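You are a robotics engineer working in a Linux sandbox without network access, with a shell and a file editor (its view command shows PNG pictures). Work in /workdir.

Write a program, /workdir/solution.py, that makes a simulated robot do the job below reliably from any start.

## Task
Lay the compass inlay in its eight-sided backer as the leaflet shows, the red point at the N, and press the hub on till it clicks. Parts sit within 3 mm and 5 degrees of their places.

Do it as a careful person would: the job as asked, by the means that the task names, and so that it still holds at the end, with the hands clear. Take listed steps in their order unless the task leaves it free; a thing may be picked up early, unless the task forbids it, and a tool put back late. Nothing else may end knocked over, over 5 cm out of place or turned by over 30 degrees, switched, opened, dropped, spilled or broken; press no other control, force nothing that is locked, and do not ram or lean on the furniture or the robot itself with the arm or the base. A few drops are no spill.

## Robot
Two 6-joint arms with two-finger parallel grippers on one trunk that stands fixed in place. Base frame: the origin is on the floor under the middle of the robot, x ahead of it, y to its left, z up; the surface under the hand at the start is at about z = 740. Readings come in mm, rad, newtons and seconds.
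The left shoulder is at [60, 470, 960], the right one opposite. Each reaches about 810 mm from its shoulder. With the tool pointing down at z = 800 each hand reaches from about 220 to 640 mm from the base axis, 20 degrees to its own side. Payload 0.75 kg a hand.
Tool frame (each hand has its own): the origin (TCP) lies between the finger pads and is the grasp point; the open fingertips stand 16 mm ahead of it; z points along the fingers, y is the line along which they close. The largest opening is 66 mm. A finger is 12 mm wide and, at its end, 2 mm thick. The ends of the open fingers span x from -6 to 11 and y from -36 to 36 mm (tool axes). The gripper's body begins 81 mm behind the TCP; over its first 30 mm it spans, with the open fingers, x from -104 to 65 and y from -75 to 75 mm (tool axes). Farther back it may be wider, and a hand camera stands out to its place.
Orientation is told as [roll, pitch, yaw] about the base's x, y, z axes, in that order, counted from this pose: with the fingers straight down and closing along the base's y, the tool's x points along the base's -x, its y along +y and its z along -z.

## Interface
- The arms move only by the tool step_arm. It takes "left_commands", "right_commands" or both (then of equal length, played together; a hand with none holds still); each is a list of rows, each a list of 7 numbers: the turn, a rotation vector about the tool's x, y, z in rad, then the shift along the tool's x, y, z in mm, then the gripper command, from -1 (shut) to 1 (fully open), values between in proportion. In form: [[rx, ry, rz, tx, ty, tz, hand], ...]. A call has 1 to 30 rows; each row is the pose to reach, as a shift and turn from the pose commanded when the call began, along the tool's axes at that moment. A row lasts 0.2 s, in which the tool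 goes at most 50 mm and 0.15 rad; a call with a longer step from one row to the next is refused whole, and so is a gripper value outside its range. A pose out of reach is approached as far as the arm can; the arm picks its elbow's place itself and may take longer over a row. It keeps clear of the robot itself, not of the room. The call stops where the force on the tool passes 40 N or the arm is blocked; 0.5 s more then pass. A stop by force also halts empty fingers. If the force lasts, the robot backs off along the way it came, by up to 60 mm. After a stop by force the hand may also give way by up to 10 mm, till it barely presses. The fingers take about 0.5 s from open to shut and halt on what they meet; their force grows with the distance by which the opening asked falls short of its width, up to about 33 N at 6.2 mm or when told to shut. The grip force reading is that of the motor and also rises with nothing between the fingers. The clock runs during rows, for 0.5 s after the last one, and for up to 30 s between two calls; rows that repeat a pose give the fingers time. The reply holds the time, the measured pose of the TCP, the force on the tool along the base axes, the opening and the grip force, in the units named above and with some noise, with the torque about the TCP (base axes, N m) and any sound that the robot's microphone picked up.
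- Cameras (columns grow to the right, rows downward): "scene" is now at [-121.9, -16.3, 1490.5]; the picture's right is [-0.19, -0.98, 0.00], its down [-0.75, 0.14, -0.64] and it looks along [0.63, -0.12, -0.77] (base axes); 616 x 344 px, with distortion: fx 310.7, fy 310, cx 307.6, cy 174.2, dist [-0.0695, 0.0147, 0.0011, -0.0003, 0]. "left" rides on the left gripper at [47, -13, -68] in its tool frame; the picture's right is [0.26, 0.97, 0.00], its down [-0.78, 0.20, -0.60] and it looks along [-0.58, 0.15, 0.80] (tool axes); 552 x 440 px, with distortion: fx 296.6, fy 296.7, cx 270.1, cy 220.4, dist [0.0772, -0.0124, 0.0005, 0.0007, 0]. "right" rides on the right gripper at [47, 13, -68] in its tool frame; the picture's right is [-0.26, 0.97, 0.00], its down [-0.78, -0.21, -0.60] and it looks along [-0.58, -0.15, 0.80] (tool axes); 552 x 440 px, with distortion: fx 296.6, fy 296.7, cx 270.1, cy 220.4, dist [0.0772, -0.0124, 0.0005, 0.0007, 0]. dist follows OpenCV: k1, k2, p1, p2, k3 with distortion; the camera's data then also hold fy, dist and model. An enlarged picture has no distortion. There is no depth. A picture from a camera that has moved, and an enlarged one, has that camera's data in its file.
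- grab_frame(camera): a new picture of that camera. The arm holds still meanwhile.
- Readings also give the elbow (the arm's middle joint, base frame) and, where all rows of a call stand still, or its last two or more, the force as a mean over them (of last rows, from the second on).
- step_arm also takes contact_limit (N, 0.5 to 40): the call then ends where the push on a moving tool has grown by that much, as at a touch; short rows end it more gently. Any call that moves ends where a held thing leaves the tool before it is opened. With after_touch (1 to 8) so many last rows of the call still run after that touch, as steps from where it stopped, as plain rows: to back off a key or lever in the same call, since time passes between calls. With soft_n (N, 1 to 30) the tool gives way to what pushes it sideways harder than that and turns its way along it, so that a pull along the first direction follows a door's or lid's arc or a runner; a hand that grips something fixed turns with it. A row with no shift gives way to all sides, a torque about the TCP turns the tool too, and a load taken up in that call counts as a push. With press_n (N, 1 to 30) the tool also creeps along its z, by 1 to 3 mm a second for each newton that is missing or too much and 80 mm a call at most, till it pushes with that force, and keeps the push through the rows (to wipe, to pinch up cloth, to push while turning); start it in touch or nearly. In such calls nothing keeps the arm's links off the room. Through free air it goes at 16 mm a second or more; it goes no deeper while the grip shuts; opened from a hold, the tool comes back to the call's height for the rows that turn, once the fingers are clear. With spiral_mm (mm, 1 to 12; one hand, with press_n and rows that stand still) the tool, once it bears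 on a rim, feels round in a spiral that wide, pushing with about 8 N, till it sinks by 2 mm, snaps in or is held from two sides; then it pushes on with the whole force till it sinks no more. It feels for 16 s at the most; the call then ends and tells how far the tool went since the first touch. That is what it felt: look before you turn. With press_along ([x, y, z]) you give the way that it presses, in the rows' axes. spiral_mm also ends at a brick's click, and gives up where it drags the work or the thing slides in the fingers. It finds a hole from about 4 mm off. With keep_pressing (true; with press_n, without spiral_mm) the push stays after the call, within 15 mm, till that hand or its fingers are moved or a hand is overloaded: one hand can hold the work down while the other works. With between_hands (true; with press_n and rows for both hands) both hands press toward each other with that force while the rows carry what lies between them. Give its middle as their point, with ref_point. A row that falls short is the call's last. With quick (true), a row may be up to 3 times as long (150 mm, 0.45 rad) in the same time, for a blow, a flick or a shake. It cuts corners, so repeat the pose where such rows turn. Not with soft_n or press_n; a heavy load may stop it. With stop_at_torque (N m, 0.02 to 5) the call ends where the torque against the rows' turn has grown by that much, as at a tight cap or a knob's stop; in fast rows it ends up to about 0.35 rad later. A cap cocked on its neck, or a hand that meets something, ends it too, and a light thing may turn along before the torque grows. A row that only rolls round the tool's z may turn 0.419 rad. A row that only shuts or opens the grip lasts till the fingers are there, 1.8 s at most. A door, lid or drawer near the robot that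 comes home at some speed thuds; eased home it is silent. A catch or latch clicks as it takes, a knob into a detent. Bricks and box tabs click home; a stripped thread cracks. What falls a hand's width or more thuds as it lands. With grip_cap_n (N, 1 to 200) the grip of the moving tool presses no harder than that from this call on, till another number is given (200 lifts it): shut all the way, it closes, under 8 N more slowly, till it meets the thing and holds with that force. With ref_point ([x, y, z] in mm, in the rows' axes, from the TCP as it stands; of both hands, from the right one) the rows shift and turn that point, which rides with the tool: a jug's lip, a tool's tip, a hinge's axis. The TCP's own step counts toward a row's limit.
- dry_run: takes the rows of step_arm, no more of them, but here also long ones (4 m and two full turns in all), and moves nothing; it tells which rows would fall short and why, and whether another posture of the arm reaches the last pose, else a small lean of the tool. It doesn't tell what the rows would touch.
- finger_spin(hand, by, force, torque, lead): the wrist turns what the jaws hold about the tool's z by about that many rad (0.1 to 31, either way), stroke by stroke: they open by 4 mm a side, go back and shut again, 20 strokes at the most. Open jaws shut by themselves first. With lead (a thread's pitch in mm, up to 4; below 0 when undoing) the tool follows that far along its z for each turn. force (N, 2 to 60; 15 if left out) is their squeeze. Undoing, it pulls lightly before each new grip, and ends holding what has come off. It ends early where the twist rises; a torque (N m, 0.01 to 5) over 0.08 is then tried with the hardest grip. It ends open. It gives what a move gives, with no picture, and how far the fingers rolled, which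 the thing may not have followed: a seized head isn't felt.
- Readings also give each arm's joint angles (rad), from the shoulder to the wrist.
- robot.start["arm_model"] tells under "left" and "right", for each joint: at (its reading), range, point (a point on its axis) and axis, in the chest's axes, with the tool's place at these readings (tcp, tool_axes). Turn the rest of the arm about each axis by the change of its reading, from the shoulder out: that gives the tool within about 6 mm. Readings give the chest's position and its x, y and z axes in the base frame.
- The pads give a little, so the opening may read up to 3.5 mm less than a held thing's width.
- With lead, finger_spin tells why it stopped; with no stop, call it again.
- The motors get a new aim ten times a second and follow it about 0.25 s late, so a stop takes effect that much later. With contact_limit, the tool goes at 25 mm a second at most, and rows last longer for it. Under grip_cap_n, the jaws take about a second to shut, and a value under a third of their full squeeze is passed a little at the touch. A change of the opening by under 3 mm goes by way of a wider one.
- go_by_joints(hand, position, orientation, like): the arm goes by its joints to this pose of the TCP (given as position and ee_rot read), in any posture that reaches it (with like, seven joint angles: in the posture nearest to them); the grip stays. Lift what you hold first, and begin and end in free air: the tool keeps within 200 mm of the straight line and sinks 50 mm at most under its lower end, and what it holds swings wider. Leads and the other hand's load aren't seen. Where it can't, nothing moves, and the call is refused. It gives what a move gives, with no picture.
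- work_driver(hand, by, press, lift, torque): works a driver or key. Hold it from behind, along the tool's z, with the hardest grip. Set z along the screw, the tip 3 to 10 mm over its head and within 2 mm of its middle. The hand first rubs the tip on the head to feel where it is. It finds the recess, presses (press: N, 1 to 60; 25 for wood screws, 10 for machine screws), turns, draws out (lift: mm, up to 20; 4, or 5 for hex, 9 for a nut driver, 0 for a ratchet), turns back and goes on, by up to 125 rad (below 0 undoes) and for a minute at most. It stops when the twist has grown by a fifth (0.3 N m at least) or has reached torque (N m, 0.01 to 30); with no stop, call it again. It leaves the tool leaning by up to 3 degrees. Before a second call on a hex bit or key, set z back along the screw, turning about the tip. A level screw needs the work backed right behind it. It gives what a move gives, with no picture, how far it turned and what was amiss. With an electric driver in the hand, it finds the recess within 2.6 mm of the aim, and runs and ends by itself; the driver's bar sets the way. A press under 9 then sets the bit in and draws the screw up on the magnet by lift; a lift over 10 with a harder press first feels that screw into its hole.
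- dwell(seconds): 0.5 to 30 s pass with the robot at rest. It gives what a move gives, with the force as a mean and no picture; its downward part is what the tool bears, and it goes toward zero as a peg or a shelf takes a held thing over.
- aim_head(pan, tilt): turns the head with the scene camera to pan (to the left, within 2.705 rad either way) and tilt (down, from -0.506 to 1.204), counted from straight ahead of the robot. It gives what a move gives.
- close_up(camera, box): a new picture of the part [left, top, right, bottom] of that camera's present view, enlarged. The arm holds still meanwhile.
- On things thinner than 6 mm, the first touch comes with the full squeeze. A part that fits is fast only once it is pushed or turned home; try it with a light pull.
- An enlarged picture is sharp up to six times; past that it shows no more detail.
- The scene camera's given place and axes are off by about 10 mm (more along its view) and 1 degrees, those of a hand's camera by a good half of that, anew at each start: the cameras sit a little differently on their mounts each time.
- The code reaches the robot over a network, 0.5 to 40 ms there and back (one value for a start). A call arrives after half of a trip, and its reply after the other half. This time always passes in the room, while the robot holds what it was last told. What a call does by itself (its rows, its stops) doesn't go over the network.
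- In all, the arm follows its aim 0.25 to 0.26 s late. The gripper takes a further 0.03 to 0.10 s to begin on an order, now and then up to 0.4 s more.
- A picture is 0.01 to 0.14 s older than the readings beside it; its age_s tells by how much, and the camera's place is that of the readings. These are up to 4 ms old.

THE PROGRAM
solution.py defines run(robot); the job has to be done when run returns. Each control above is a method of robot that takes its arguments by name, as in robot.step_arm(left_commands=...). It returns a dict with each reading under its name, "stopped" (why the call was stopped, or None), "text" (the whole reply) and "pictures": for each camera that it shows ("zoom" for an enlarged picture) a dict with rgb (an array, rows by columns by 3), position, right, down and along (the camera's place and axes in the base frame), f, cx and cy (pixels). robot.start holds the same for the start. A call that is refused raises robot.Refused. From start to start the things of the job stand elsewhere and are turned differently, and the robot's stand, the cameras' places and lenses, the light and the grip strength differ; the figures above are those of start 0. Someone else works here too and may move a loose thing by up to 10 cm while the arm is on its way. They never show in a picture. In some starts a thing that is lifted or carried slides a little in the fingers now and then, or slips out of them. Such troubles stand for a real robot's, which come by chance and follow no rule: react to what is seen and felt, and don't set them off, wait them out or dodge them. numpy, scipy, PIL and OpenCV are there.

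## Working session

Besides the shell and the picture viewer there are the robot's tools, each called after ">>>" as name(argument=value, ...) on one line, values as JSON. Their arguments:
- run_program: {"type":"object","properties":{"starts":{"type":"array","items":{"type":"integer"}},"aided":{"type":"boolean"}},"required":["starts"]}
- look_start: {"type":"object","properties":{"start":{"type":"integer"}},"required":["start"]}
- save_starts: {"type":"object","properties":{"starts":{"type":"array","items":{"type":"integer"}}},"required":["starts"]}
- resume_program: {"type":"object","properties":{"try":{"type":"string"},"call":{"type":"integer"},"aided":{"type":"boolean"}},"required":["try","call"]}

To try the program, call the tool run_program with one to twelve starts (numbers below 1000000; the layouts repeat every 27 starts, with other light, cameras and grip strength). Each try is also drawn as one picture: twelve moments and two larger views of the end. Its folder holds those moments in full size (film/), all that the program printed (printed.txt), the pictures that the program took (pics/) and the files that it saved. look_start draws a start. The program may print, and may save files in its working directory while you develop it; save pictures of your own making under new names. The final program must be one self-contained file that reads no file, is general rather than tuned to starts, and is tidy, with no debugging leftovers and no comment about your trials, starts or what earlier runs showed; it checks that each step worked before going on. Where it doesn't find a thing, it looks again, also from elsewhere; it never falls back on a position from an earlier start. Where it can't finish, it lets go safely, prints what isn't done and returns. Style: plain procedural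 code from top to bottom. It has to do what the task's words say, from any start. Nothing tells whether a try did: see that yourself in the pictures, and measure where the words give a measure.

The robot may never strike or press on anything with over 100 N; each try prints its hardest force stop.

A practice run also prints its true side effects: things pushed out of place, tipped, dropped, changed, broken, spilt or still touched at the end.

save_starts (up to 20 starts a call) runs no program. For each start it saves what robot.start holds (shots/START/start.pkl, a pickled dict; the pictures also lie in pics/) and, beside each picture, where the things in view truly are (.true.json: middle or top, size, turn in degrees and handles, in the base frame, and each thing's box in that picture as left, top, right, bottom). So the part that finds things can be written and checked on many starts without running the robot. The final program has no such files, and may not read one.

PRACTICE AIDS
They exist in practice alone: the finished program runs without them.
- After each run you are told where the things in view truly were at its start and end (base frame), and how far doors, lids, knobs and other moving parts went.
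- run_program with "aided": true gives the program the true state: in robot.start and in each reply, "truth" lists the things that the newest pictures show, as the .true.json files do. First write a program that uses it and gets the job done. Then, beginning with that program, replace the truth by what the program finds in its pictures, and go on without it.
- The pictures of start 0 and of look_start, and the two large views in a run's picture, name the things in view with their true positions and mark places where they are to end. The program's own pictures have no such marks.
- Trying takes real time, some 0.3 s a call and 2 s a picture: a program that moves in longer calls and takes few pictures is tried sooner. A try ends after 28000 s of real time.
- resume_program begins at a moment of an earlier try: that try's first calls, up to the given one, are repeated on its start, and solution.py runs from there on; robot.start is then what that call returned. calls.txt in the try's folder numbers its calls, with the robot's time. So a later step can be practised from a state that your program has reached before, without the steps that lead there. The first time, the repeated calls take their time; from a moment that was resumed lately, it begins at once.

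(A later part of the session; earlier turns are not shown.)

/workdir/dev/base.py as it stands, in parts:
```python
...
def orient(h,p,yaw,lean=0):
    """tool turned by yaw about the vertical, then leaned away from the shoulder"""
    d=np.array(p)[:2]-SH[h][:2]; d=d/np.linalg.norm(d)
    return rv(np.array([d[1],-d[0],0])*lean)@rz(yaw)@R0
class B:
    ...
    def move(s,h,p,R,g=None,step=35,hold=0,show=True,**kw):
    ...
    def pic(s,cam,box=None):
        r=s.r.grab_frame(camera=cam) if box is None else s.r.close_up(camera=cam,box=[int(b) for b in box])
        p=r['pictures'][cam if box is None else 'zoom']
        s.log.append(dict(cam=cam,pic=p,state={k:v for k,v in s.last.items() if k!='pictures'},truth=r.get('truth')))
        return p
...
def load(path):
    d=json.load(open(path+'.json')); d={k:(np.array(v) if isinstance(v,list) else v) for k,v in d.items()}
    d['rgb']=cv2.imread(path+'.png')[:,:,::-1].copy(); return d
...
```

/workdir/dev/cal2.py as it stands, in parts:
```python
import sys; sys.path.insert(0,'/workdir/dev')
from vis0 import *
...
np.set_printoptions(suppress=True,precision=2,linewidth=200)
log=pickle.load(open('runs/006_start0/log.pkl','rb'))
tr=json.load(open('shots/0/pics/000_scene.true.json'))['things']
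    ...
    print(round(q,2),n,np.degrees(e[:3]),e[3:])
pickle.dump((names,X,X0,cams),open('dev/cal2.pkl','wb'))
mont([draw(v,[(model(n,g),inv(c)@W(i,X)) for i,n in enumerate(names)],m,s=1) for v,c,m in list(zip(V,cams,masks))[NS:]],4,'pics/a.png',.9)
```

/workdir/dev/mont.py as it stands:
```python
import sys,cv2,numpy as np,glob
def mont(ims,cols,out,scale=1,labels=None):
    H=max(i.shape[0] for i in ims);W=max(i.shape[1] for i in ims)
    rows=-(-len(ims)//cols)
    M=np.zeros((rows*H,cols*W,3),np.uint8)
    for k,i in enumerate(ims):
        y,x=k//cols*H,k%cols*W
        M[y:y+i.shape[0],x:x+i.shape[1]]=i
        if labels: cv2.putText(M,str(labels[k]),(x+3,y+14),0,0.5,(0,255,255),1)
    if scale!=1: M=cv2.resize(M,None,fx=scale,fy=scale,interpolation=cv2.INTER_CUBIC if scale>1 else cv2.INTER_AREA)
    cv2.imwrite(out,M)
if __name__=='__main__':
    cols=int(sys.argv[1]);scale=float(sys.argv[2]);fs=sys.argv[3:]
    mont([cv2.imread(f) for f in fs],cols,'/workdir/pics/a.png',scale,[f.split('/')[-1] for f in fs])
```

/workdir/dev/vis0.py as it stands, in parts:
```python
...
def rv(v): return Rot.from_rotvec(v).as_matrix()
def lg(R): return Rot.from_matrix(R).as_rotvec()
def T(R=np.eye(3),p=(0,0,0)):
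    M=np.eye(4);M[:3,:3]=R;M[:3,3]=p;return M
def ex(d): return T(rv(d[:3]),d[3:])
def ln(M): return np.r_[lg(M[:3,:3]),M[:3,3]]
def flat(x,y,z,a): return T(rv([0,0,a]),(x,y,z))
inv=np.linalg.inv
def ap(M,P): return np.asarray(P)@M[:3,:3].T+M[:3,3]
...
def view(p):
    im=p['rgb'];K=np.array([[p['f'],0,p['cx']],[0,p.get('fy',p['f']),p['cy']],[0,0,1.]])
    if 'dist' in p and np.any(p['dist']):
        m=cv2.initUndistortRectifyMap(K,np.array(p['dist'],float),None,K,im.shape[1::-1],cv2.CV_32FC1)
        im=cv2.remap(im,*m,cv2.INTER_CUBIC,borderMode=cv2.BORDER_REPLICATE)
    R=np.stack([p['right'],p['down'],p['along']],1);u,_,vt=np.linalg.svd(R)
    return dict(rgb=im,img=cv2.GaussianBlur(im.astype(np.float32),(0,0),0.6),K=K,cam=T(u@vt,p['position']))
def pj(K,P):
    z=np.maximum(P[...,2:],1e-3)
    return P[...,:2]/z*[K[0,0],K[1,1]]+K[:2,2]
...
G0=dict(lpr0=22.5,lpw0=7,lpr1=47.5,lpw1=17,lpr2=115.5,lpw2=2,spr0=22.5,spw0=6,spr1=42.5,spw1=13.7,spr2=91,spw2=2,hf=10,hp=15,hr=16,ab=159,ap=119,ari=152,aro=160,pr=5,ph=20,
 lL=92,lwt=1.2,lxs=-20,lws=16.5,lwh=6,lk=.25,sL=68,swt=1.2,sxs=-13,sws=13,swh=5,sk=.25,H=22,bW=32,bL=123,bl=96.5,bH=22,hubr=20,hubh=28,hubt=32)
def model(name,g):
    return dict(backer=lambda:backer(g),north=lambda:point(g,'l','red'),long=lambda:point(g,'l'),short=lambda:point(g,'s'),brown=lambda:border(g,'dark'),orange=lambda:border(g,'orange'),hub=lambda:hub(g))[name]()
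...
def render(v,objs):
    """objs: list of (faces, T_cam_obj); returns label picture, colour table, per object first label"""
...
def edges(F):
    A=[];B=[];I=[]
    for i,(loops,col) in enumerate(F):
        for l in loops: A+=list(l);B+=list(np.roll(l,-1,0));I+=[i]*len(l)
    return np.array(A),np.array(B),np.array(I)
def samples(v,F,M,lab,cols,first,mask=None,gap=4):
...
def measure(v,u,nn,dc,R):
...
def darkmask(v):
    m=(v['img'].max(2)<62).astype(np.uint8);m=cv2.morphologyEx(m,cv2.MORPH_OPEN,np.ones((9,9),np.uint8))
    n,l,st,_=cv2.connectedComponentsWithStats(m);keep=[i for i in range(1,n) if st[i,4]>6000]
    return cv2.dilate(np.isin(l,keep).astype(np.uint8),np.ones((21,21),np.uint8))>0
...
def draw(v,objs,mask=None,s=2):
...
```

View /workdir/pics/a.png

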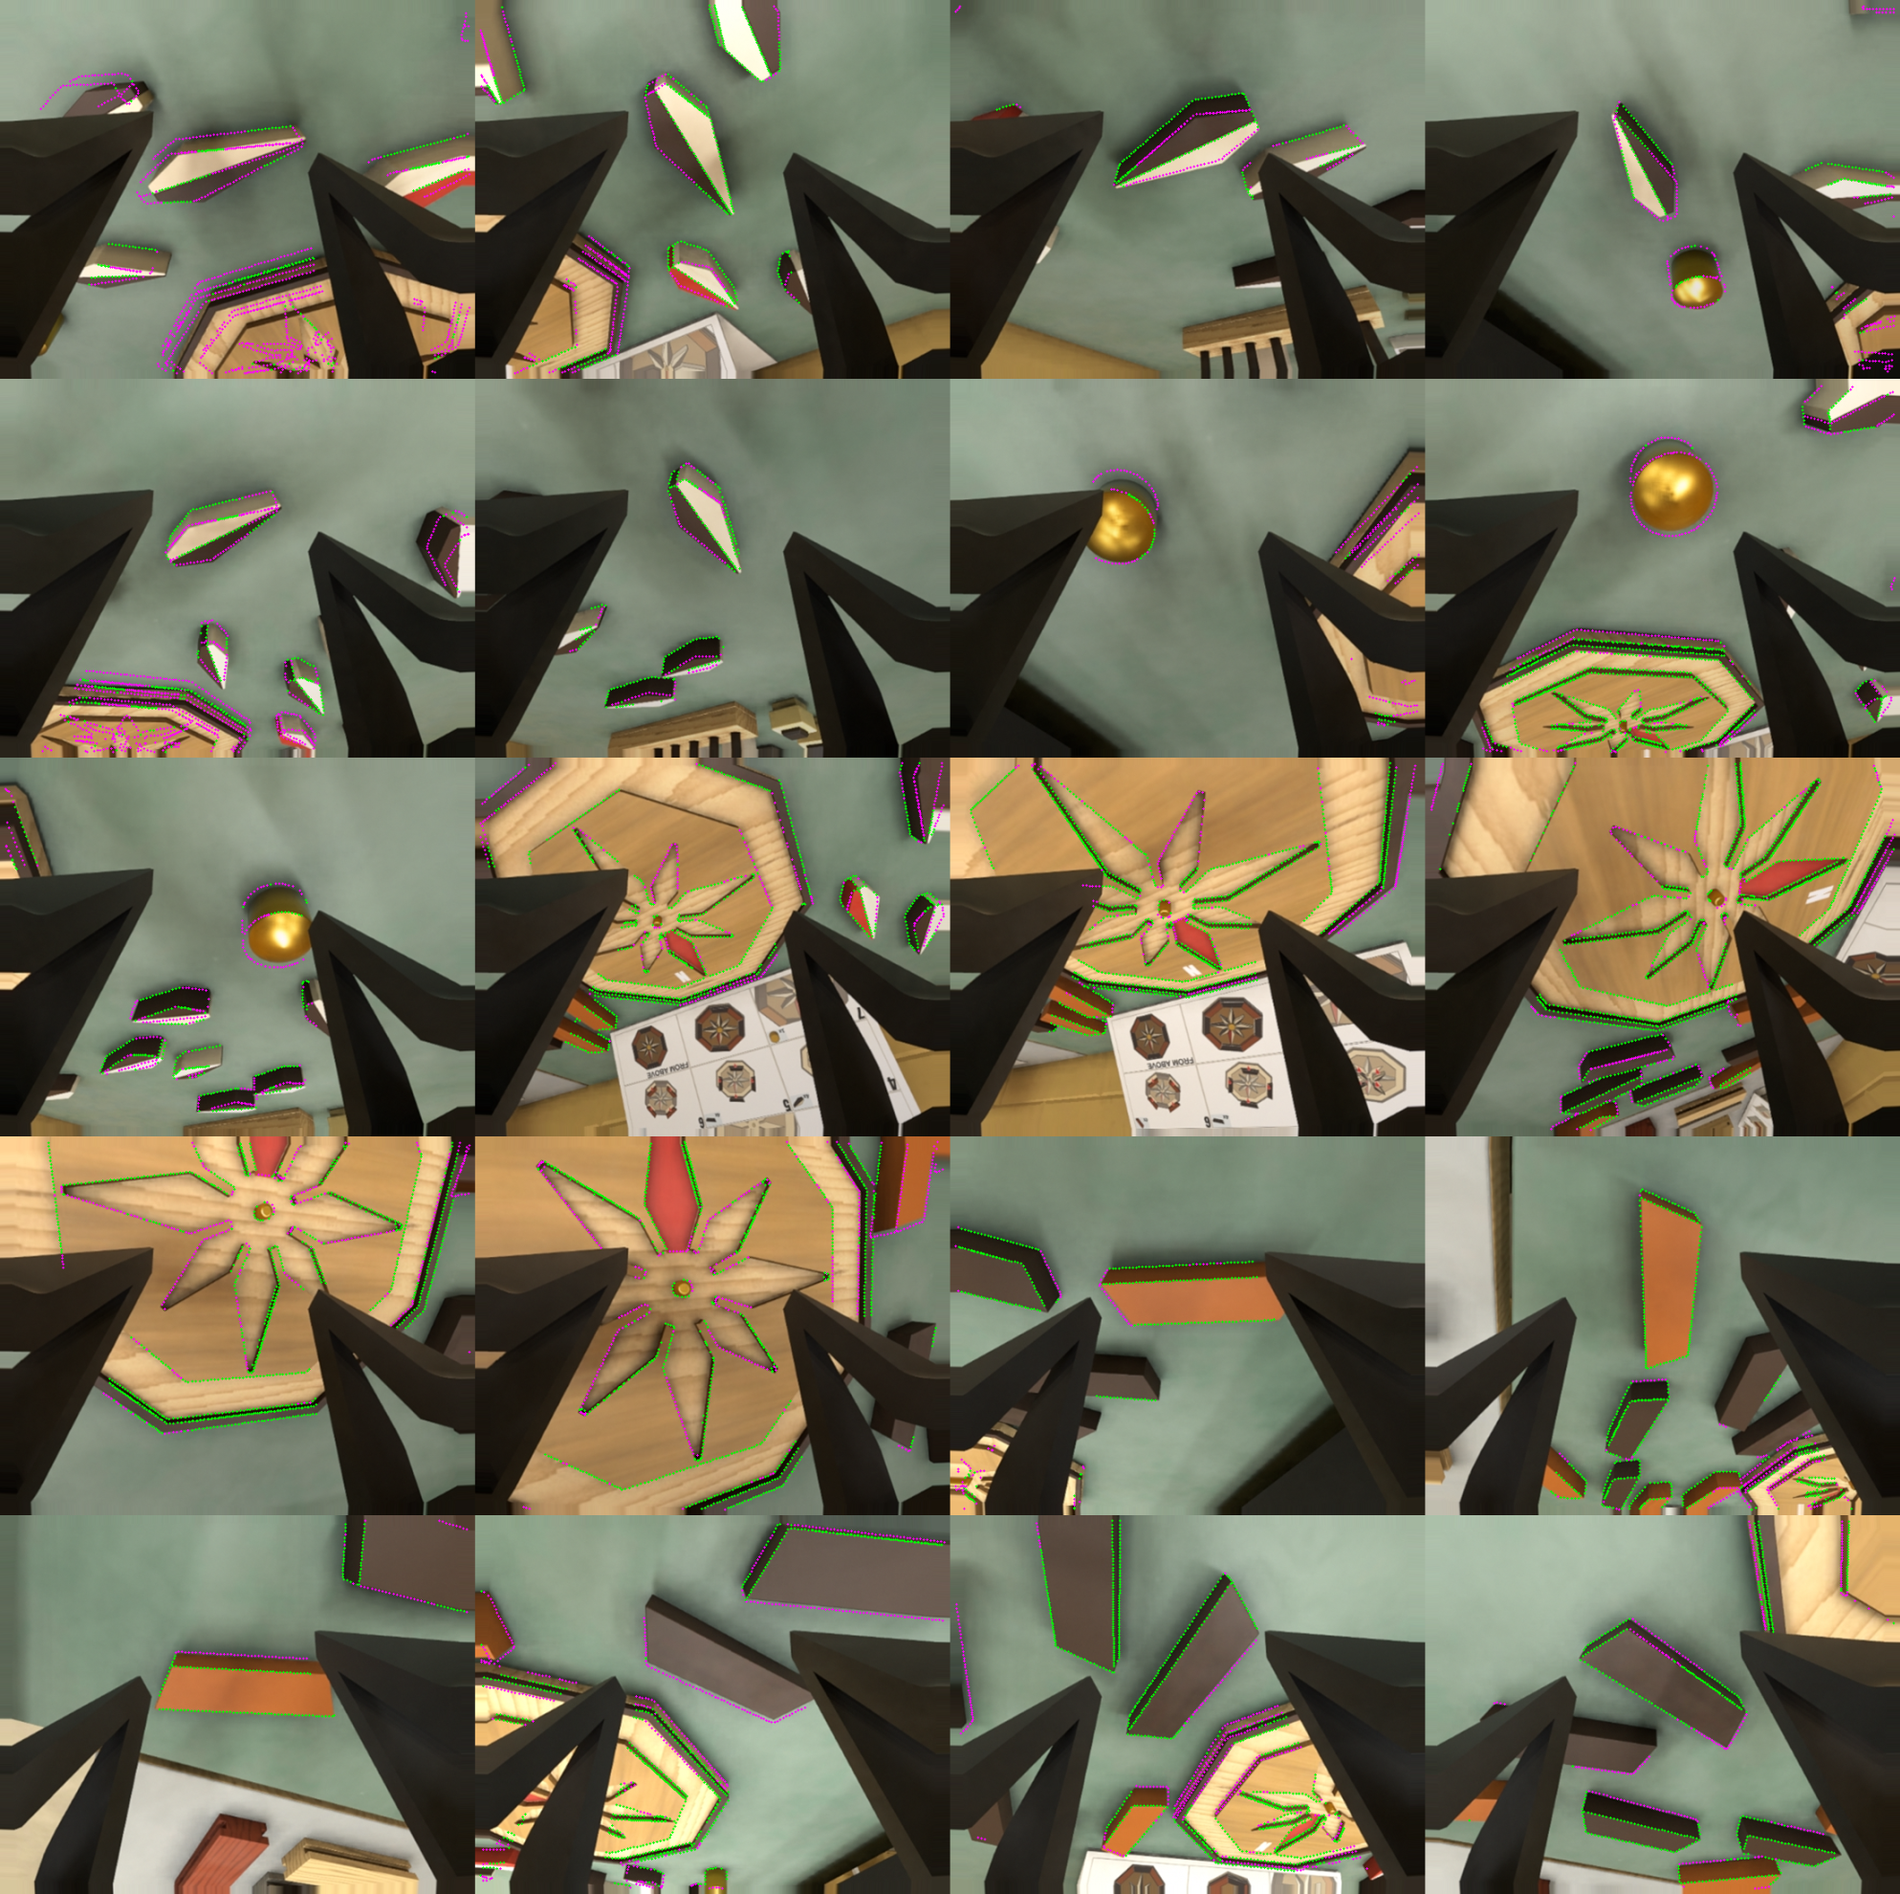

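```bash
cd /workdir; cat > dev/cal3.py <<'EOF'
import sys; sys.path.insert(0,'/workdir/dev')
from vis0 import *
from mont import mont
import pickle,json
np.set_printoptions(suppress=True,precision=2,linewidth=200)
log=pickle.load(open('runs/006_start0/log.pkl','rb'))
names,X,X0,cams=pickle.load(open('dev/cal2.pkl','rb'))
V=[view(L['pic']) for L in log[1:]];NS=5
use=[i for i in range(len(V)) if i-NS not in (0,4,6)]
V=[V[i] for i in use];cams=[cams[i] for i in use]
masks=[None]*NS+[darkmask(v) for v in V[NS:]]
g=dict(G0);keys=list(g)
ci=[0]*NS+list(range(1,len(V)-NS+1));C=[cams[0]]+cams[NS:]
def W(i,X): return flat(X[i,0],X[i,1],740,X[i,2])
for R in (5,4,3,3,2,2,2):
    Fs={n:model(n,g) for n in set(names)};E={n:edges(F) for n,F in Fs.items()}
    dE={}
    for n in Fs:
        dE[n]=[]
        for k in keys:
            e2=edges(model(n,{**g,k:g[k]+1e-3}));dE[n].append(((e2[0]-E[n][0])/1e-3,(e2[1]-E[n][1])/1e-3))
    NP=len(keys)+3*len(names)+6*len(C);H=np.zeros((NP,NP));b=np.zeros(NP);st=[]
    for vi,v in enumerate(V):
        cam=C[ci[vi]];objs=[(Fs[n],inv(cam)@W(i,X)) for i,n in enumerate(names)];lab,cols,first=render(v,objs)
        for i,n in enumerate(names):
            M=objs[i][1];e,t,u,nn,dc=samples(v,Fs[n],M,lab,cols,first[i],masks[vi],3)
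            if len(e)<5: continue
            off,ok,_=measure(v,u,nn,dc,R);A,B,I=E[n];P=A[e]+t[:,None]*(B-A)[e]
            f=lambda M,P:((pj(v['K'],ap(M,P))-u)*nn).sum(1)
            J=np.zeros((len(e),NP))
            for k in range(len(keys)):
                a,bb=dE[n][k]
                if np.any(a): J[:,k]=f(M,P+1e-4*(a[e]+t[:,None]*(bb-a)[e]))/1e-4
            for k in range(3):
                X2=X.copy();X2[i,k]+=1e-5;J[:,len(keys)+3*i+k]=f(inv(cam)@W(i,X2),P)/1e-5
            for k in range(6): J[:,len(keys)+3*len(names)+6*ci[vi]+k]=f(inv(cam@ex(np.eye(6)[k]*1e-5))@W(i,X),P)/1e-5
            w=ok/(1+(off/(R*.3))**2)**2/.5**2
            H+=J.T@(w[:,None]*J);b+=J.T@(w*off);st+=list(off[ok])
    for k,kk in enumerate(keys): H[k,k]+=1/(.2 if kk in('lk','sk') else 2)**2
    for i in range(len(names)):
        s=np.array([.3,.3,.005])/3 if 0<i<17 else np.array([100,100,1 if i==0 else .001]);j=len(keys)+3*i
        H[j:j+3,j:j+3]+=np.diag(1/s**2);b[j:j+3]+=(X0[i]-X[i])/s**2*(0<i<17)
    H+=np.eye(NP)*1e-4;d=np.linalg.solve(H,b)
    for k,kk in enumerate(keys): g[kk]+=d[k]
    X+=d[len(keys):len(keys)+3*len(names)].reshape(-1,3)
    C=[c@ex(x) for c,x in zip(C,d[len(keys)+3*len(names):].reshape(-1,6))]
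    print(R,len(st),np.median(np.abs(st)))
sd=np.sqrt(np.diag(inv(H)))
print({k:round(float(g[k]),2) for k in keys});print(sd[:len(keys)]);print((X-X0).T,X[0],X[17])
pickle.dump((g,names,X,C),open('dev/cal3.pkl','wb'))
mont([draw(V[k],[(model(n,g),inv(C[ci[k]])@W(i,X)) for i,n in enumerate(names)],masks[k],s=1.7) for k in (5,6,10,13,15,20)],2,'pics/a.png',.9)
EOF
time python3 dev/cal3.py
```

```text
5 32422 0.5298334071011335
4 33004 0.20228540971643497
3 32734 0.15198041604346718
3 32715 0.1451273942223909
2 32369 0.14059577376858934
2 32319 0.1387114115289569
2 32328 0.13741030611438027
{'lpr0': 22.96, 'lpw0': 6.91, 'lpr1': 47.0, 'lpw1': 16.94, 'lpr2': 113.48, 'lpw2': 1.9, 'spr0': 22.84, 'spw0': 6.04, 'spr1': 41.93, 'spw1': 13.43, 'spr2': 90.47, 'spw2': 1.92, 'hf': 11.68, 'hp': 17.04, 'hr': 16.91, 'ab': 157.88, 'ap': 117.55, 'ari': 150.54, 'aro': 157.86, 'pr': 4.97, 'ph': 20.06, 'lL': 91.5, 'lwt': 1.48, 'lxs': -20.28, 'lws': 16.52, 'lwh': 5.84, 'lk': -0.0, 'sL': 68.25, 'swt': 1.65, 'sxs': -13.88, 'sws': 13.01, 'swh': 4.98, 'sk': 0.01, 'H': 21.18, 'bW': 31.5, 'bL': 122.75, 'bl': 96.77, 'bH': 20.77, 'hubr': 18.56, 'hubh': 27.97, 'hubt': 32.0}
[0.05 0.03 0.05 0.01 0.04 0.02 0.05 0.03 0.06 0.02 0.04 0.02 0.03 0.03 0.03 0.02 0.02 0.02 0.02 0.04 0.13 0.13 0.05 0.09 0.02 0.04 0.   0.08 0.03 0.07 0.02 0.03 0.   0.03 0.02 0.06 0.06 0.02 0.03
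 0.11 2.  ]
[[-20.09  -0.08  -0.31   0.16   0.04   0.26   0.13  -0.32   0.05  -0.13   0.05   0.17  -0.17  -0.08   0.12   0.01   0.11  -8.3 ]
 [-24.16  -0.22   0.35  -0.14  -0.23   0.37   0.23  -0.04  -0.34   0.2   -0.23  -0.23   0.1    0.28   0.13   0.1   -0.32   1.62]
 [ -0.02  -0.    -0.    -0.     0.     0.    -0.    -0.     0.     0.01  -0.    -0.01   0.     0.01   0.    -0.01   0.     0.06]] [561.91  -0.16  -0.  ] [336.7  191.62   0.06]
real	0m6.587s
user	0m12.055s
sys	0m0.148s
```

```bash
cd /workdir; cat > dev/kin0.py <<'EOF'
import numpy as np
from vis0 import *
R0=np.diag([-1.,1,-1])
def RR(r): return Rot.from_euler('xyz',r).as_matrix()@R0
def fk(h,q,frames=False):
    s=1 if h=='left' else -1
    M=T(p=(60,470*s,960));Fr=[]
    for ax,a,d in (((0,0,-s),q[0],(0,0,0)),((0,1,0),q[1],(59.55,0,300)),((0,1,0),q[2],(0,0,200)),((0,0,-s),q[3],(0,0,100)),((0,1,0),q[4],(0,0,104.7)),((0,0,-s),q[5],(0,0,95))):
        Fr.append((M[:3,3].copy(),M[:3,:3]@ax));M=M@T(rv(np.array(ax)*a))@T(p=d)
    return (M,Fr) if frames else M
def q6(st,h): q=st[h+'_joint angles'];return np.array([q[0],q[1],*q[3:]])
def tool(st,h): return T(RR(st[h+'_ee_rot']),st[h+'_position'])
EOF
python3 - <<'EOF'
import sys; sys.path.insert(0,'/workdir/dev')
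from kin0 import *
import pickle
np.set_printoptions(suppress=True,precision=2,linewidth=200)
for f in ('runs/006_start0/log.pkl','runs/005_start0/log.pkl'):
  log=pickle.load(open(f,'rb'))
  for L in log:
    h=L['cam']
    if h=='scene':continue
    st=L['state'];e=ln(inv(fk(h,q6(st,h)))@tool(st,h));m=inv(tool(st,h))@view(L['pic'])['cam'];print(h,q6(st,h),np.degrees(e[:3]),e[3:],'mount',m[:3,3])
print(m)
for s in range(6):
    st=pickle.load(open(f'shots/{s}/start.pkl','rb'))
    for h in('left','right'):
        p=st['pictures'][h];m=inv(tool(st,h))@view(p)['cam'];e=ln(inv(fk(h,q6(st,h)))@tool(st,h))
        print(s,h,m[:3,3],np.degrees(lg(m[:3,:3])),p['f'],p['cx'],p['cy'],p['dist'][0],e[3:],st['chest position'],st['pictures']['scene']['f'])
EOF
```

```text
left [ 0.34  0.85  1.08  0.    1.21 -1.86] [-0.05  0.04 -0.07] [ 0.16  0.24 -0.08] mount [ 47.98 -12.28 -66.47]
left [ 0.37  0.74  1.29  0.    1.12 -0.34] [-0.01 -0.04  0.05] [ 0.1  -0.23  0.33] mount [ 47.11 -12.48 -66.28]
left [ 0.43  0.79  1.19 -0.    1.16  1.23] [-0.05  0.01 -0.1 ] [ 0.08  0.24 -0.01] mount [ 47.3  -13.   -66.29]
left [ 0.46  0.27  2.13 -0.    0.73 -1.74] [ 0.08 -0.17 -0.09] [0.05 0.07 0.44] mount [ 47.5  -12.27 -66.57]
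left [ 0.52  0.21  2.24  0.    0.69 -0.19] [ 0.02 -0.   -0.15] [-0.19  0.    0.28] mount [ 47.36 -12.27 -66.57]
left [ 0.61  0.25  2.17 -0.01  0.72  1.41] [ 0.01 -0.09  0.04] [0.19 0.17 0.22] mount [ 47.23 -12.93 -66.5 ]
left [ 0.74  0.46  1.81  0.    0.87 -1.46] [0.03 0.   0.06] [-0.1  -0.35  0.25] mount [ 47.55 -12.53 -66.3 ]
left [0.81 0.4  1.92 0.   0.83 0.1 ] [-0.08 -0.03  0.08] [-0.42 -0.14 -0.28] mount [ 47.56 -12.25 -66.3 ]
left [ 0.86  0.47  1.79 -0.    0.88  1.67] [-0.04 -0.08  0.04] [-0.36 -0.22  0.18] mount [ 47.27 -12.61 -66.57]
left [0.73 0.67 1.05 0.   1.29 0.03] [ 0.05  0.03 -0.07] [-0.04 -0.13  0.53] mount [ 47.33 -12.35 -66.57]
left [0.75 0.81 1.06 0.   0.97 0.04] [0.07 0.01 0.04] [-0.28 -0.86 -0.14] mount [ 48.02 -12.32 -65.91]
left [ 0.75  0.81  1.09 -0.    0.94 -1.14] [-0.02  0.05 -0.05] [ 0.07 -0.09  0.23] mount [ 47.86 -12.79 -66.4 ]
left [ 0.74  0.8   1.12 -0.    0.8  -2.47] [-0.05 -0.02 -0.08] [ 0.21 -0.05 -0.  ] mount [ 47.29 -12.92 -66.58]
left [ 0.73  0.93  0.99  0.    0.61 -2.57] [ 0.01 -0.05  0.03] [-0.49  0.13  0.1 ] mount [ 47.08 -12.75 -66.63]
right [ 0.17  0.14  2.26  0.    0.74 -2.04] [-0.01 -0.03 -0.06] [0.05 0.09 0.13] mount [ 46.95  12.18 -67.98]
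right [ 0.23 -0.    2.45 -0.    0.7  -0.46] [ 0.01 -0.1   0.07] [-0.2  -0.31 -0.14] mount [ 46.78  13.1  -67.86]
right [0.42 0.05 2.37 0.   0.71 1.22] [0.02 0.   0.1 ] [-0.23 -0.11  0.14] mount [ 47.68  13.4  -67.8 ]
right [ 0.5   0.59  1.49 -0.    1.06 -1.7 ] [-0.07  0.03  0.14] [0.53 0.23 0.54] mount [ 47.23  11.95 -68.03]
right [ 0.58  0.47  1.71 -0.    0.96 -0.12] [-0.1   0.02  0.07] [0.1  0.12 0.18] mount [ 46.92  13.15 -67.9 ]
right [0.67 0.56 1.55 0.   1.03 1.47] [-0.01 -0.09  0.06] [-0.34 -0.04 -0.42] mount [ 47.76  13.44 -68.07]
right [ 0.89  1.    0.84 -0.    1.14  2.46] [ 0.01 -0.07  0.08] [-0.39  0.21  0.  ] mount [ 48.09  13.15 -67.59]
right [0.89 1.06 0.84 0.   1.07 2.47] [-0.04  0.04  0.09] [-0.24  0.75 -0.15] mount [ 48.43  12.96 -67.76]
right [ 0.94  0.86  1.24 -0.04  0.82  2.62] [-0.01 -0.03  0.01] [ 0.12 -0.49 -0.3 ] mount [ 48.37  12.94 -67.89]
[[ -0.26  -0.78  -0.58  48.37]
 [  0.97  -0.21  -0.16  12.94]
 [  0.    -0.6    0.8  -67.89]
 [  0.     0.     0.     1.  ]]
0 left [ 47.17 -12.66 -66.42] [-31.15 -23.96  72.52] 296.6 270.1 220.4 0.0772 [ 0.3  -0.05  0.01] [-0.3, -0.0, 959.8] 310.7
0 right [ 47.01  13.22 -68.05] [-25.67 -33.3  100.84] 296.6 270.1 220.4 0.0772 [ 0.08 -0.25  0.15] [-0.3, -0.0, 959.8] 310.7
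1 left [ 47.21 -12.75 -66.82] [-31.15 -24.04  72.31] 296.6 270.1 220.4 0.0772 [0.17 0.35 0.2 ] [0.0, 0.0, 960.0] 254.1
1 right [ 47.01  13.08 -68.12] [-25.72 -33.41 100.72] 296.6 270.1 220.4 0.0772 [0.38 0.41 0.27] [0.0, 0.0, 960.0] 254.1
2 left [ 47.7  -12.67 -66.2 ] [-31.06 -23.92  72.43] 296.6 270.1 220.4 0.0772 [-0.27  0.23 -0.24] [0.0, -0.1, 960.1] 286.4
2 right [ 47.83  11.64 -68.24] [-25.67 -33.29 100.82] 296.6 270.1 220.4 0.0772 [-0.01 -0.1   0.29] [0.0, -0.1, 960.1] 286.4
3 left [ 47.62 -12.58 -66.2 ] [-31.05 -23.98  72.57] 296.6 270.1 220.4 0.0772 [-0.17  0.42 -0.03] [-0.1, -0.0, 960.0] 257.0
3 right [ 47.78  11.73 -67.88] [-25.68 -33.32 100.85] 296.6 270.1 220.4 0.0772 [-0.4  -0.24 -0.34] [-0.1, -0.0, 960.0] 257.0
4 left [ 47.64 -12.33 -66.15] [-31.16 -23.86  72.51] 296.6 270.1 220.4 0.0772 [-0.48  0.43 -0.08] [-0.0, 0.1, 960.1] 262.3
4 right [ 48.28  13.09 -67.96] [-25.73 -33.34 100.77] 296.6 270.1 220.4 0.0772 [ 0.12  0.96 -0.38] [-0.0, 0.1, 960.1] 262.3
5 left [ 47.56 -12.91 -66.56] [-31.13 -24.06  72.5 ] 296.6 270.1 220.4 0.0772 [-0.18  0.33  0.21] [-0.1, -0.1, 960.0] 242.4
5 right [ 47.18  12.02 -68.13] [-25.65 -33.39 100.82] 296.6 270.1 220.4 0.0772 [-0.18 -0.12  0.48] [-0.1, -0.1, 960.0] 242.4
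```

```bash
cd /workdir; cat > dev/cal4.py <<'EOF'
import sys; sys.path.insert(0,'/workdir/dev')
from kin0 import *
import pickle
from scipy.optimize import least_squares
np.set_printoptions(suppress=True,precision=2,linewidth=200)
log=pickle.load(open('runs/006_start0/log.pkl','rb'))
g,names,X,C=pickle.load(open('dev/cal3.pkl','rb'))
L=[l for i,l in enumerate(log[6:]) if i not in (0,4,6)]
for h in('left','right'):
    D=[(q6(l['state'],h),view(l['pic'])['cam'],c) for l,c in zip(L,C[1:]) if l['cam']==h]
    def res(x,pr=False):
        r=[]
        for q,cr,ct in D:
            m=inv(fk(h,q))@cr
            dq=x[:6].copy();dq[1]+=x[12]*np.sin(q[1]+.2)+x[13]*np.sin(q[1]+q[2]);dq[2]+=x[14]*np.sin(q[1]+q[2]);dq[4]+=x[15]*np.sin(q[1]+q[2]+q[4])
            P=fk(h,q+dq)@m@ex(x[6:12]);e=np.r_[np.degrees(lg(ct[:3,:3]@P[:3,:3].T)),ct[:3,3]-P[:3,3]]
            if pr: print(q,e)
            r+=list(e/[.2,.2,.2,.7,.7,.7])
        return np.r_[r,x/np.r_[[.05]*6,[.01]*3,[4]*3,[.02]*4]]
    s=least_squares(res,np.zeros(16),x_scale=np.r_[[.01]*9,[1]*3,[.01]*4]);res(s.x,True);print(h,np.degrees(s.x[:6]),np.degrees(s.x[6:9]),s.x[9:12],np.degrees(s.x[12:]))
EOF
python3 dev/cal4.py
```

```text
[ 0.37  0.74  1.29  0.    1.12 -0.34] [ 0.34  0.86  0.07  0.63 -0.2   3.17]
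[ 0.43  0.79  1.19 -0.    1.16  1.23] [ 0.49 -0.39 -0.07 -2.47 -1.19  0.87]
[ 0.46  0.27  2.13 -0.    0.73 -1.74] [-4.29 -0.47  1.4  -3.19  6.85 -8.23]
[ 0.61  0.25  2.17 -0.01  0.72  1.41] [ 0.33 -0.15 -0.02 -0.54 -3.97  3.8 ]
[0.81 0.4  1.92 0.   0.83 0.1 ] [ 0.46  0.69  0.01  2.63 -2.56  2.74]
[ 0.86  0.47  1.79 -0.    0.88  1.67] [ 0.55 -0.67 -0.56 -2.02 -0.39 -1.71]
[0.73 0.67 1.05 0.   1.29 0.03] [ 0.31  0.36  0.06  2.07 -1.71  0.32]
[0.75 0.81 1.06 0.   0.97 0.04] [ 0.09  0.01 -0.12  1.76  1.2  -0.83]
[ 0.75  0.81  1.09 -0.    0.94 -1.14] [ 0.8   0.15  0.07  2.53 -0.99  0.24]
[ 0.74  0.8   1.12 -0.    0.8  -2.47] [ 1.   -0.91  0.32 -0.43 -1.96 -0.06]
[ 0.73  0.93  0.99  0.    0.61 -2.57] [ 0.79 -1.21  0.48 -2.22  0.6  -0.34]
left [ 2.55 -2.88  1.52 -6.51  0.52  1.36] [-0.48  0.56  0.45] [-2.86 -3.92  4.43] [ 0.22  1.87 -2.06  2.53]
[ 0.17  0.14  2.26  0.    0.74 -2.04] [ 0.08  0.12 -0.05  0.42 -1.85 -0.31]
[ 0.23 -0.    2.45 -0.    0.7  -0.46] [ 0.05  0.09 -0.05  0.93 -0.83  0.14]
[0.42 0.05 2.37 0.   0.71 1.22] [ 0.47  0.18  0.21  0.65 -2.24  0.35]
[ 0.5   0.59  1.49 -0.    1.06 -1.7 ] [ 0.1  -0.1   0.01 -1.09  0.12  0.17]
[ 0.58  0.47  1.71 -0.    0.96 -0.12] [-0.01 -0.14 -0.04 -0.27  0.9  -0.03]
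[0.67 0.56 1.55 0.   1.03 1.47] [-0.2  -0.15 -0.06 -1.21  1.1  -0.29]
right [-1.2  -0.69  0.6   3.69 -2.88  1.77] [0.23 0.33 0.3 ] [ 0.62  1.98 -2.3 ] [-0.16 -0.31  1.87 -0.  ]
```

```bash
cd /workdir; cat >> dev/kin0.py <<'EOF'
def jac(h,q):
    M=fk(h,q);return np.stack([ln(inv(M)@fk(h,q+d*1e-6))/1e-6 for d in np.eye(6)],1)
def ik(h,M,q):
    q=np.array(q,float)
    for _ in range(40):
        e=ln(inv(fk(h,q))@M);d=np.linalg.lstsq(jac(h,q),e,rcond=None)[0];q+=d*min(1,.3/(abs(d).max()+1e-9))
        if abs(d).max()<1e-7:break
    return q
EOF
cat > solution.py <<'EOF'
import sys; sys.path.insert(0,'/workdir/dev')
from base import B,orient
from kin0 import *
import pickle
np.set_printoptions(suppress=True,precision=1,linewidth=200)
def run(robot):
    b=B(robot);h='left'
    b.move('right',[330,-420,1050],R0)
    C=T(orient(h,[470,90],-0.3,0),[470,90,830])
    r=robot.go_by_joints(hand=h,position=list(C[:3,3]),orientation=[0,0,-0.3]);print(r['text']);b.last=r
    qc=ik(h,C,q6(r,h));q0=qc.copy();rec=[]
    def step(q,pic=False,n=1,tag=''):
        nonlocal C
        N=fk(h,q);d=ln(inv(C)@N);b.last=robot.step_arm(left_commands=[[*d,1]]*n);C=N
        qm=ik(h,tool(b.last,h),q)
        if pic:b.pic(h)
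        rec.append((q.copy(),qm,b.last['t'],len(b.log)-1 if pic else None,b.last['left_wrist_force']));print(tag,(q-q0)*1000,(qm-q0)*1000,b.last['left_wrist_force'],b.last['left_position'])
    sg=np.array([1,1,-1,1,1,1])
    step(q0,True)
    seq=list(range(1,11))+list(range(9,-11,-1))+list(range(-9,1))
    for i,k in enumerate(seq): step(q0+sg*k*0.004,i%2==1)
    for i in range(3): step(q0,i==2,n=10,tag='hold')
    for k in (10,0,-10,0,10,0): step(q0+sg*k*0.004,True,tag='jump');step(q0+sg*k*0.004,False,tag='hold')
    pickle.dump((rec,b.log),open('log.pkl','wb'))
EOF
```

```text
(no output)
```

>>> run_program(starts=[0])

```text
start 0: the program ran to its end; ended at 52 s after 86 calls; force stops 0; side effects: none; picture: runs/007_start0/film.png
truly, at the start (base frame, mm): north point middle [675.0, 211.0, 751.0], turned -83.0 degrees; long point middle [564.0, 268.0, 751.0], turned -93.0 degrees; long point middle [745.0, 279.0, 751.0], turned -95.0 degrees; long point middle [560.0, 447.0, 751.0], turned -107.0 degrees; short point middle [456.0, 222.0, 751.0], turned -113.0 degrees; short point middle [507.0, 319.0, 751.0], turned 92.0 degrees; short point middle [350.0, 299.0, 751.0], turned -4.0 degrees; short point middle [456.0, 415.0, 751.0], turned -94.0 degrees; brown border piece middle [455.0, -208.0, 751.0], turned 167.0 degrees; orange border piece middle [715.0, -280.0, 751.0], turned -2.0 degrees; brown border piece middle [492.0, -368.0, 751.0], turned -1.0 degrees; orange border piece middle [639.0, -431.0, 751.0], turned 31.0 degrees; brown border piece middle [405.0, -283.0, 751.0], turned 11.0 degrees; orange border piece middle [654.0, -202.0, 751.0], turned -8.0 degrees; brown border piece middle [657.0, -342.0, 751.0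], turned 3.0 degrees; orange border piece middle [336.0, -387.0, 751.0], turned -161.0 degrees
truly, at the end (base frame, mm): north point middle [675.0, 211.0, 751.0], turned -83.0 degrees; long point middle [564.0, 268.0, 751.0], turned -93.0 degrees; long point middle [745.0, 279.0, 751.0], turned -95.0 degrees; short point middle [456.0, 222.0, 751.0], turned -113.0 degrees; short point middle [507.0, 319.0, 751.0], turned 92.0 degrees; short point middle [350.0, 299.0, 751.0], turned -4.0 degrees; short point middle [456.0, 415.0, 751.0], turned -94.0 degrees; brown border piece middle [455.0, -208.0, 751.0], turned 167.0 degrees; orange border piece middle [715.0, -280.0, 751.0], turned -2.0 degrees; brown border piece middle [492.0, -368.0, 751.0], turned -1.0 degrees; orange border piece middle [639.0, -431.0, 751.0], turned 31.0 degrees; brown border piece middle [405.0, -283.0, 751.0], turned 11.0 degrees; orange border piece middle [654.0, -202.0, 751.0], turned -8.0 degrees; brown border piece middle [657.0, -342.0, 751.0], turned 3.0 degrees; orange border piece middle [336.0, -387.0, 751.0], turned -161.0 degrees; gold hub middle [337.0, 192.0, 757.0], turned 176.0 degrees
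. -32.  32. -32. -32. -32.] [-35.7   3.2  37.1 -34.5 -33.7 -34.6] [5.2, -5.0, -0.9] [484.5, 112.6, 817.6]
 [-28. -28.  28. -28. -28. -28.] [-33.1   1.3  40.7 -25.1 -37.  -32.8] [0.9, -1.9, -2.0] [482.3, 110.2, 817.6]
 [-24. -24.  24. -24. -24. -24.] [-26.8   0.4  41.5 -26.8 -30.6 -28.1] [-1.2, 0.9, -1.2] [479.2, 108.7, 817.9]
 [-20. -20.  20. -20. -20. -20.] [-21.7  -0.4  34.6 -24.7 -23.6 -23.7] [-2.7, 2.0, -0.5] [477.6, 105.8, 820.3]
 [-16. -16.  16. -16. -16. -16.] [-17.5   0.7  24.  -20.9 -13.3 -13.9] [-3.3, 3.2, 0.4] [476.2, 103.0, 822.7]
 [-12. -12.  12. -12. -12. -12.] [-14.3  -0.7  25.7 -14.3 -14.2 -13.5] [-1.8, 2.5, 0.1] [474.1, 100.8, 823.0]
 [-8. -8.  8. -8. -8. -8.] [ -9.7   0.5  23.4 -11.  -13.4 -10.8] [-0.4, 0.5, 0.6] [472.2, 98.2, 823.0]
 [-4. -4.  4. -4. -4. -4.] [-5.5  3.8 19.1 -7.9 -6.1 -9.5] [-4.3, 3.8, 1.4] [469.7, 96.5, 822.4]
 [0. 0. 0. 0. 0. 0.] [-3.2  6.6 15.1  0.6 -4.2 -2.4] [-3.6, 2.9, 0.4] [468.0, 94.1, 822.0]
hold [0. 0. 0. 0. 0. 0.] [-2.8  7.1 14.7  0.6 -4.4 -2. ] [-2.5, 3.7, 0.3] [467.9, 93.9, 821.8]
hold [0. 0. 0. 0. 0. 0.] [-2.5  7.8 13.7  0.6 -4.  -1.7] [-2.6, 3.6, 0.3] [467.9, 93.7, 821.7]
hold [0. 0. 0. 0. 0. 0.] [-2.4  8.3 13.2  0.6 -4.  -1.6] [-2.2, 2.3, -0.1] [467.9, 93.6, 821.6]
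jump [ 40.  40. -40.  40.  40.  40.] [ 42.6  48.1 -25.4  36.7  35.4  38.6] [-4.6, 3.9, -0.6] [443.7, 72.6, 810.8]
hold [ 40.  40. -40.  40.  40.  40.] [ 42.8  48.7 -26.6  36.8  35.9  40.8] [-3.4, 3.6, -0.2] [443.7, 72.4, 810.8]
jump [0. 0. 0. 0. 0. 0.] [-4.7 44.  -5.4  4.8  7.9 -1.3] [6.0, -3.8, -1.5] [466.5, 95.5, 807.1]
hold [0. 0. 0. 0. 0. 0.] [-2.6 41.4 -1.4  0.2  4.3  0. ] [3.7, -2.7, -1.4] [466.3, 95.3, 807.4]
jump [-40. -40.  40. -40. -40. -40.] [-40.8   0.4  36.7 -37.3 -31.4 -32. ] [5.5, -3.7, -0.9] [486.7, 115.1, 819.3]
hold [-40. -40.  40. -40. -40. -40.] [-40.8   0.5  37.  -39.2 -31.  -31.4] [4.8, -4.0, -1.3] [486.8, 115.5, 819.2]
jump [0. 0. 0. 0. 0. 0.] [  3.1   3.9  21.9  -3.2 -11.1  -7.1] [-4.6, 3.8, 0.6] [466.0, 92.2, 821.5]
hold [0. 0. 0. 0. 0. 0.] [ 3.3  6.3 19.4 -2.3 -9.2 -7.2] [-3.7, 4.5, 0.6] [465.8, 92.0, 820.9]
jump [ 40.  40. -40.  40.  40.  40.] [ 43.8  43.7 -18.4  35.8  33.4  38. ] [-4.3, 3.5, 0.9] [442.7, 72.9, 811.3]
hold [ 40.  40. -40.  40.  40.  40.] [ 43.3  45.3 -20.9  38.6  35.   38.9] [-5.0, 2.9, 0.2] [442.6, 72.6, 811.1]
jump [0. 0. 0. 0. 0. 0.] [-0.7 38.9  3.5  1.3  3.7  3.6] [6.4, -4.2, -1.1] [464.8, 95.0, 807.4]
hold [0. 0. 0. 0. 0. 0.] [-0.6 39.9  1.  -0.7  6.1  2.1] [3.4, -3.3, -0.6] [465.1, 95.2, 807.6]
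```

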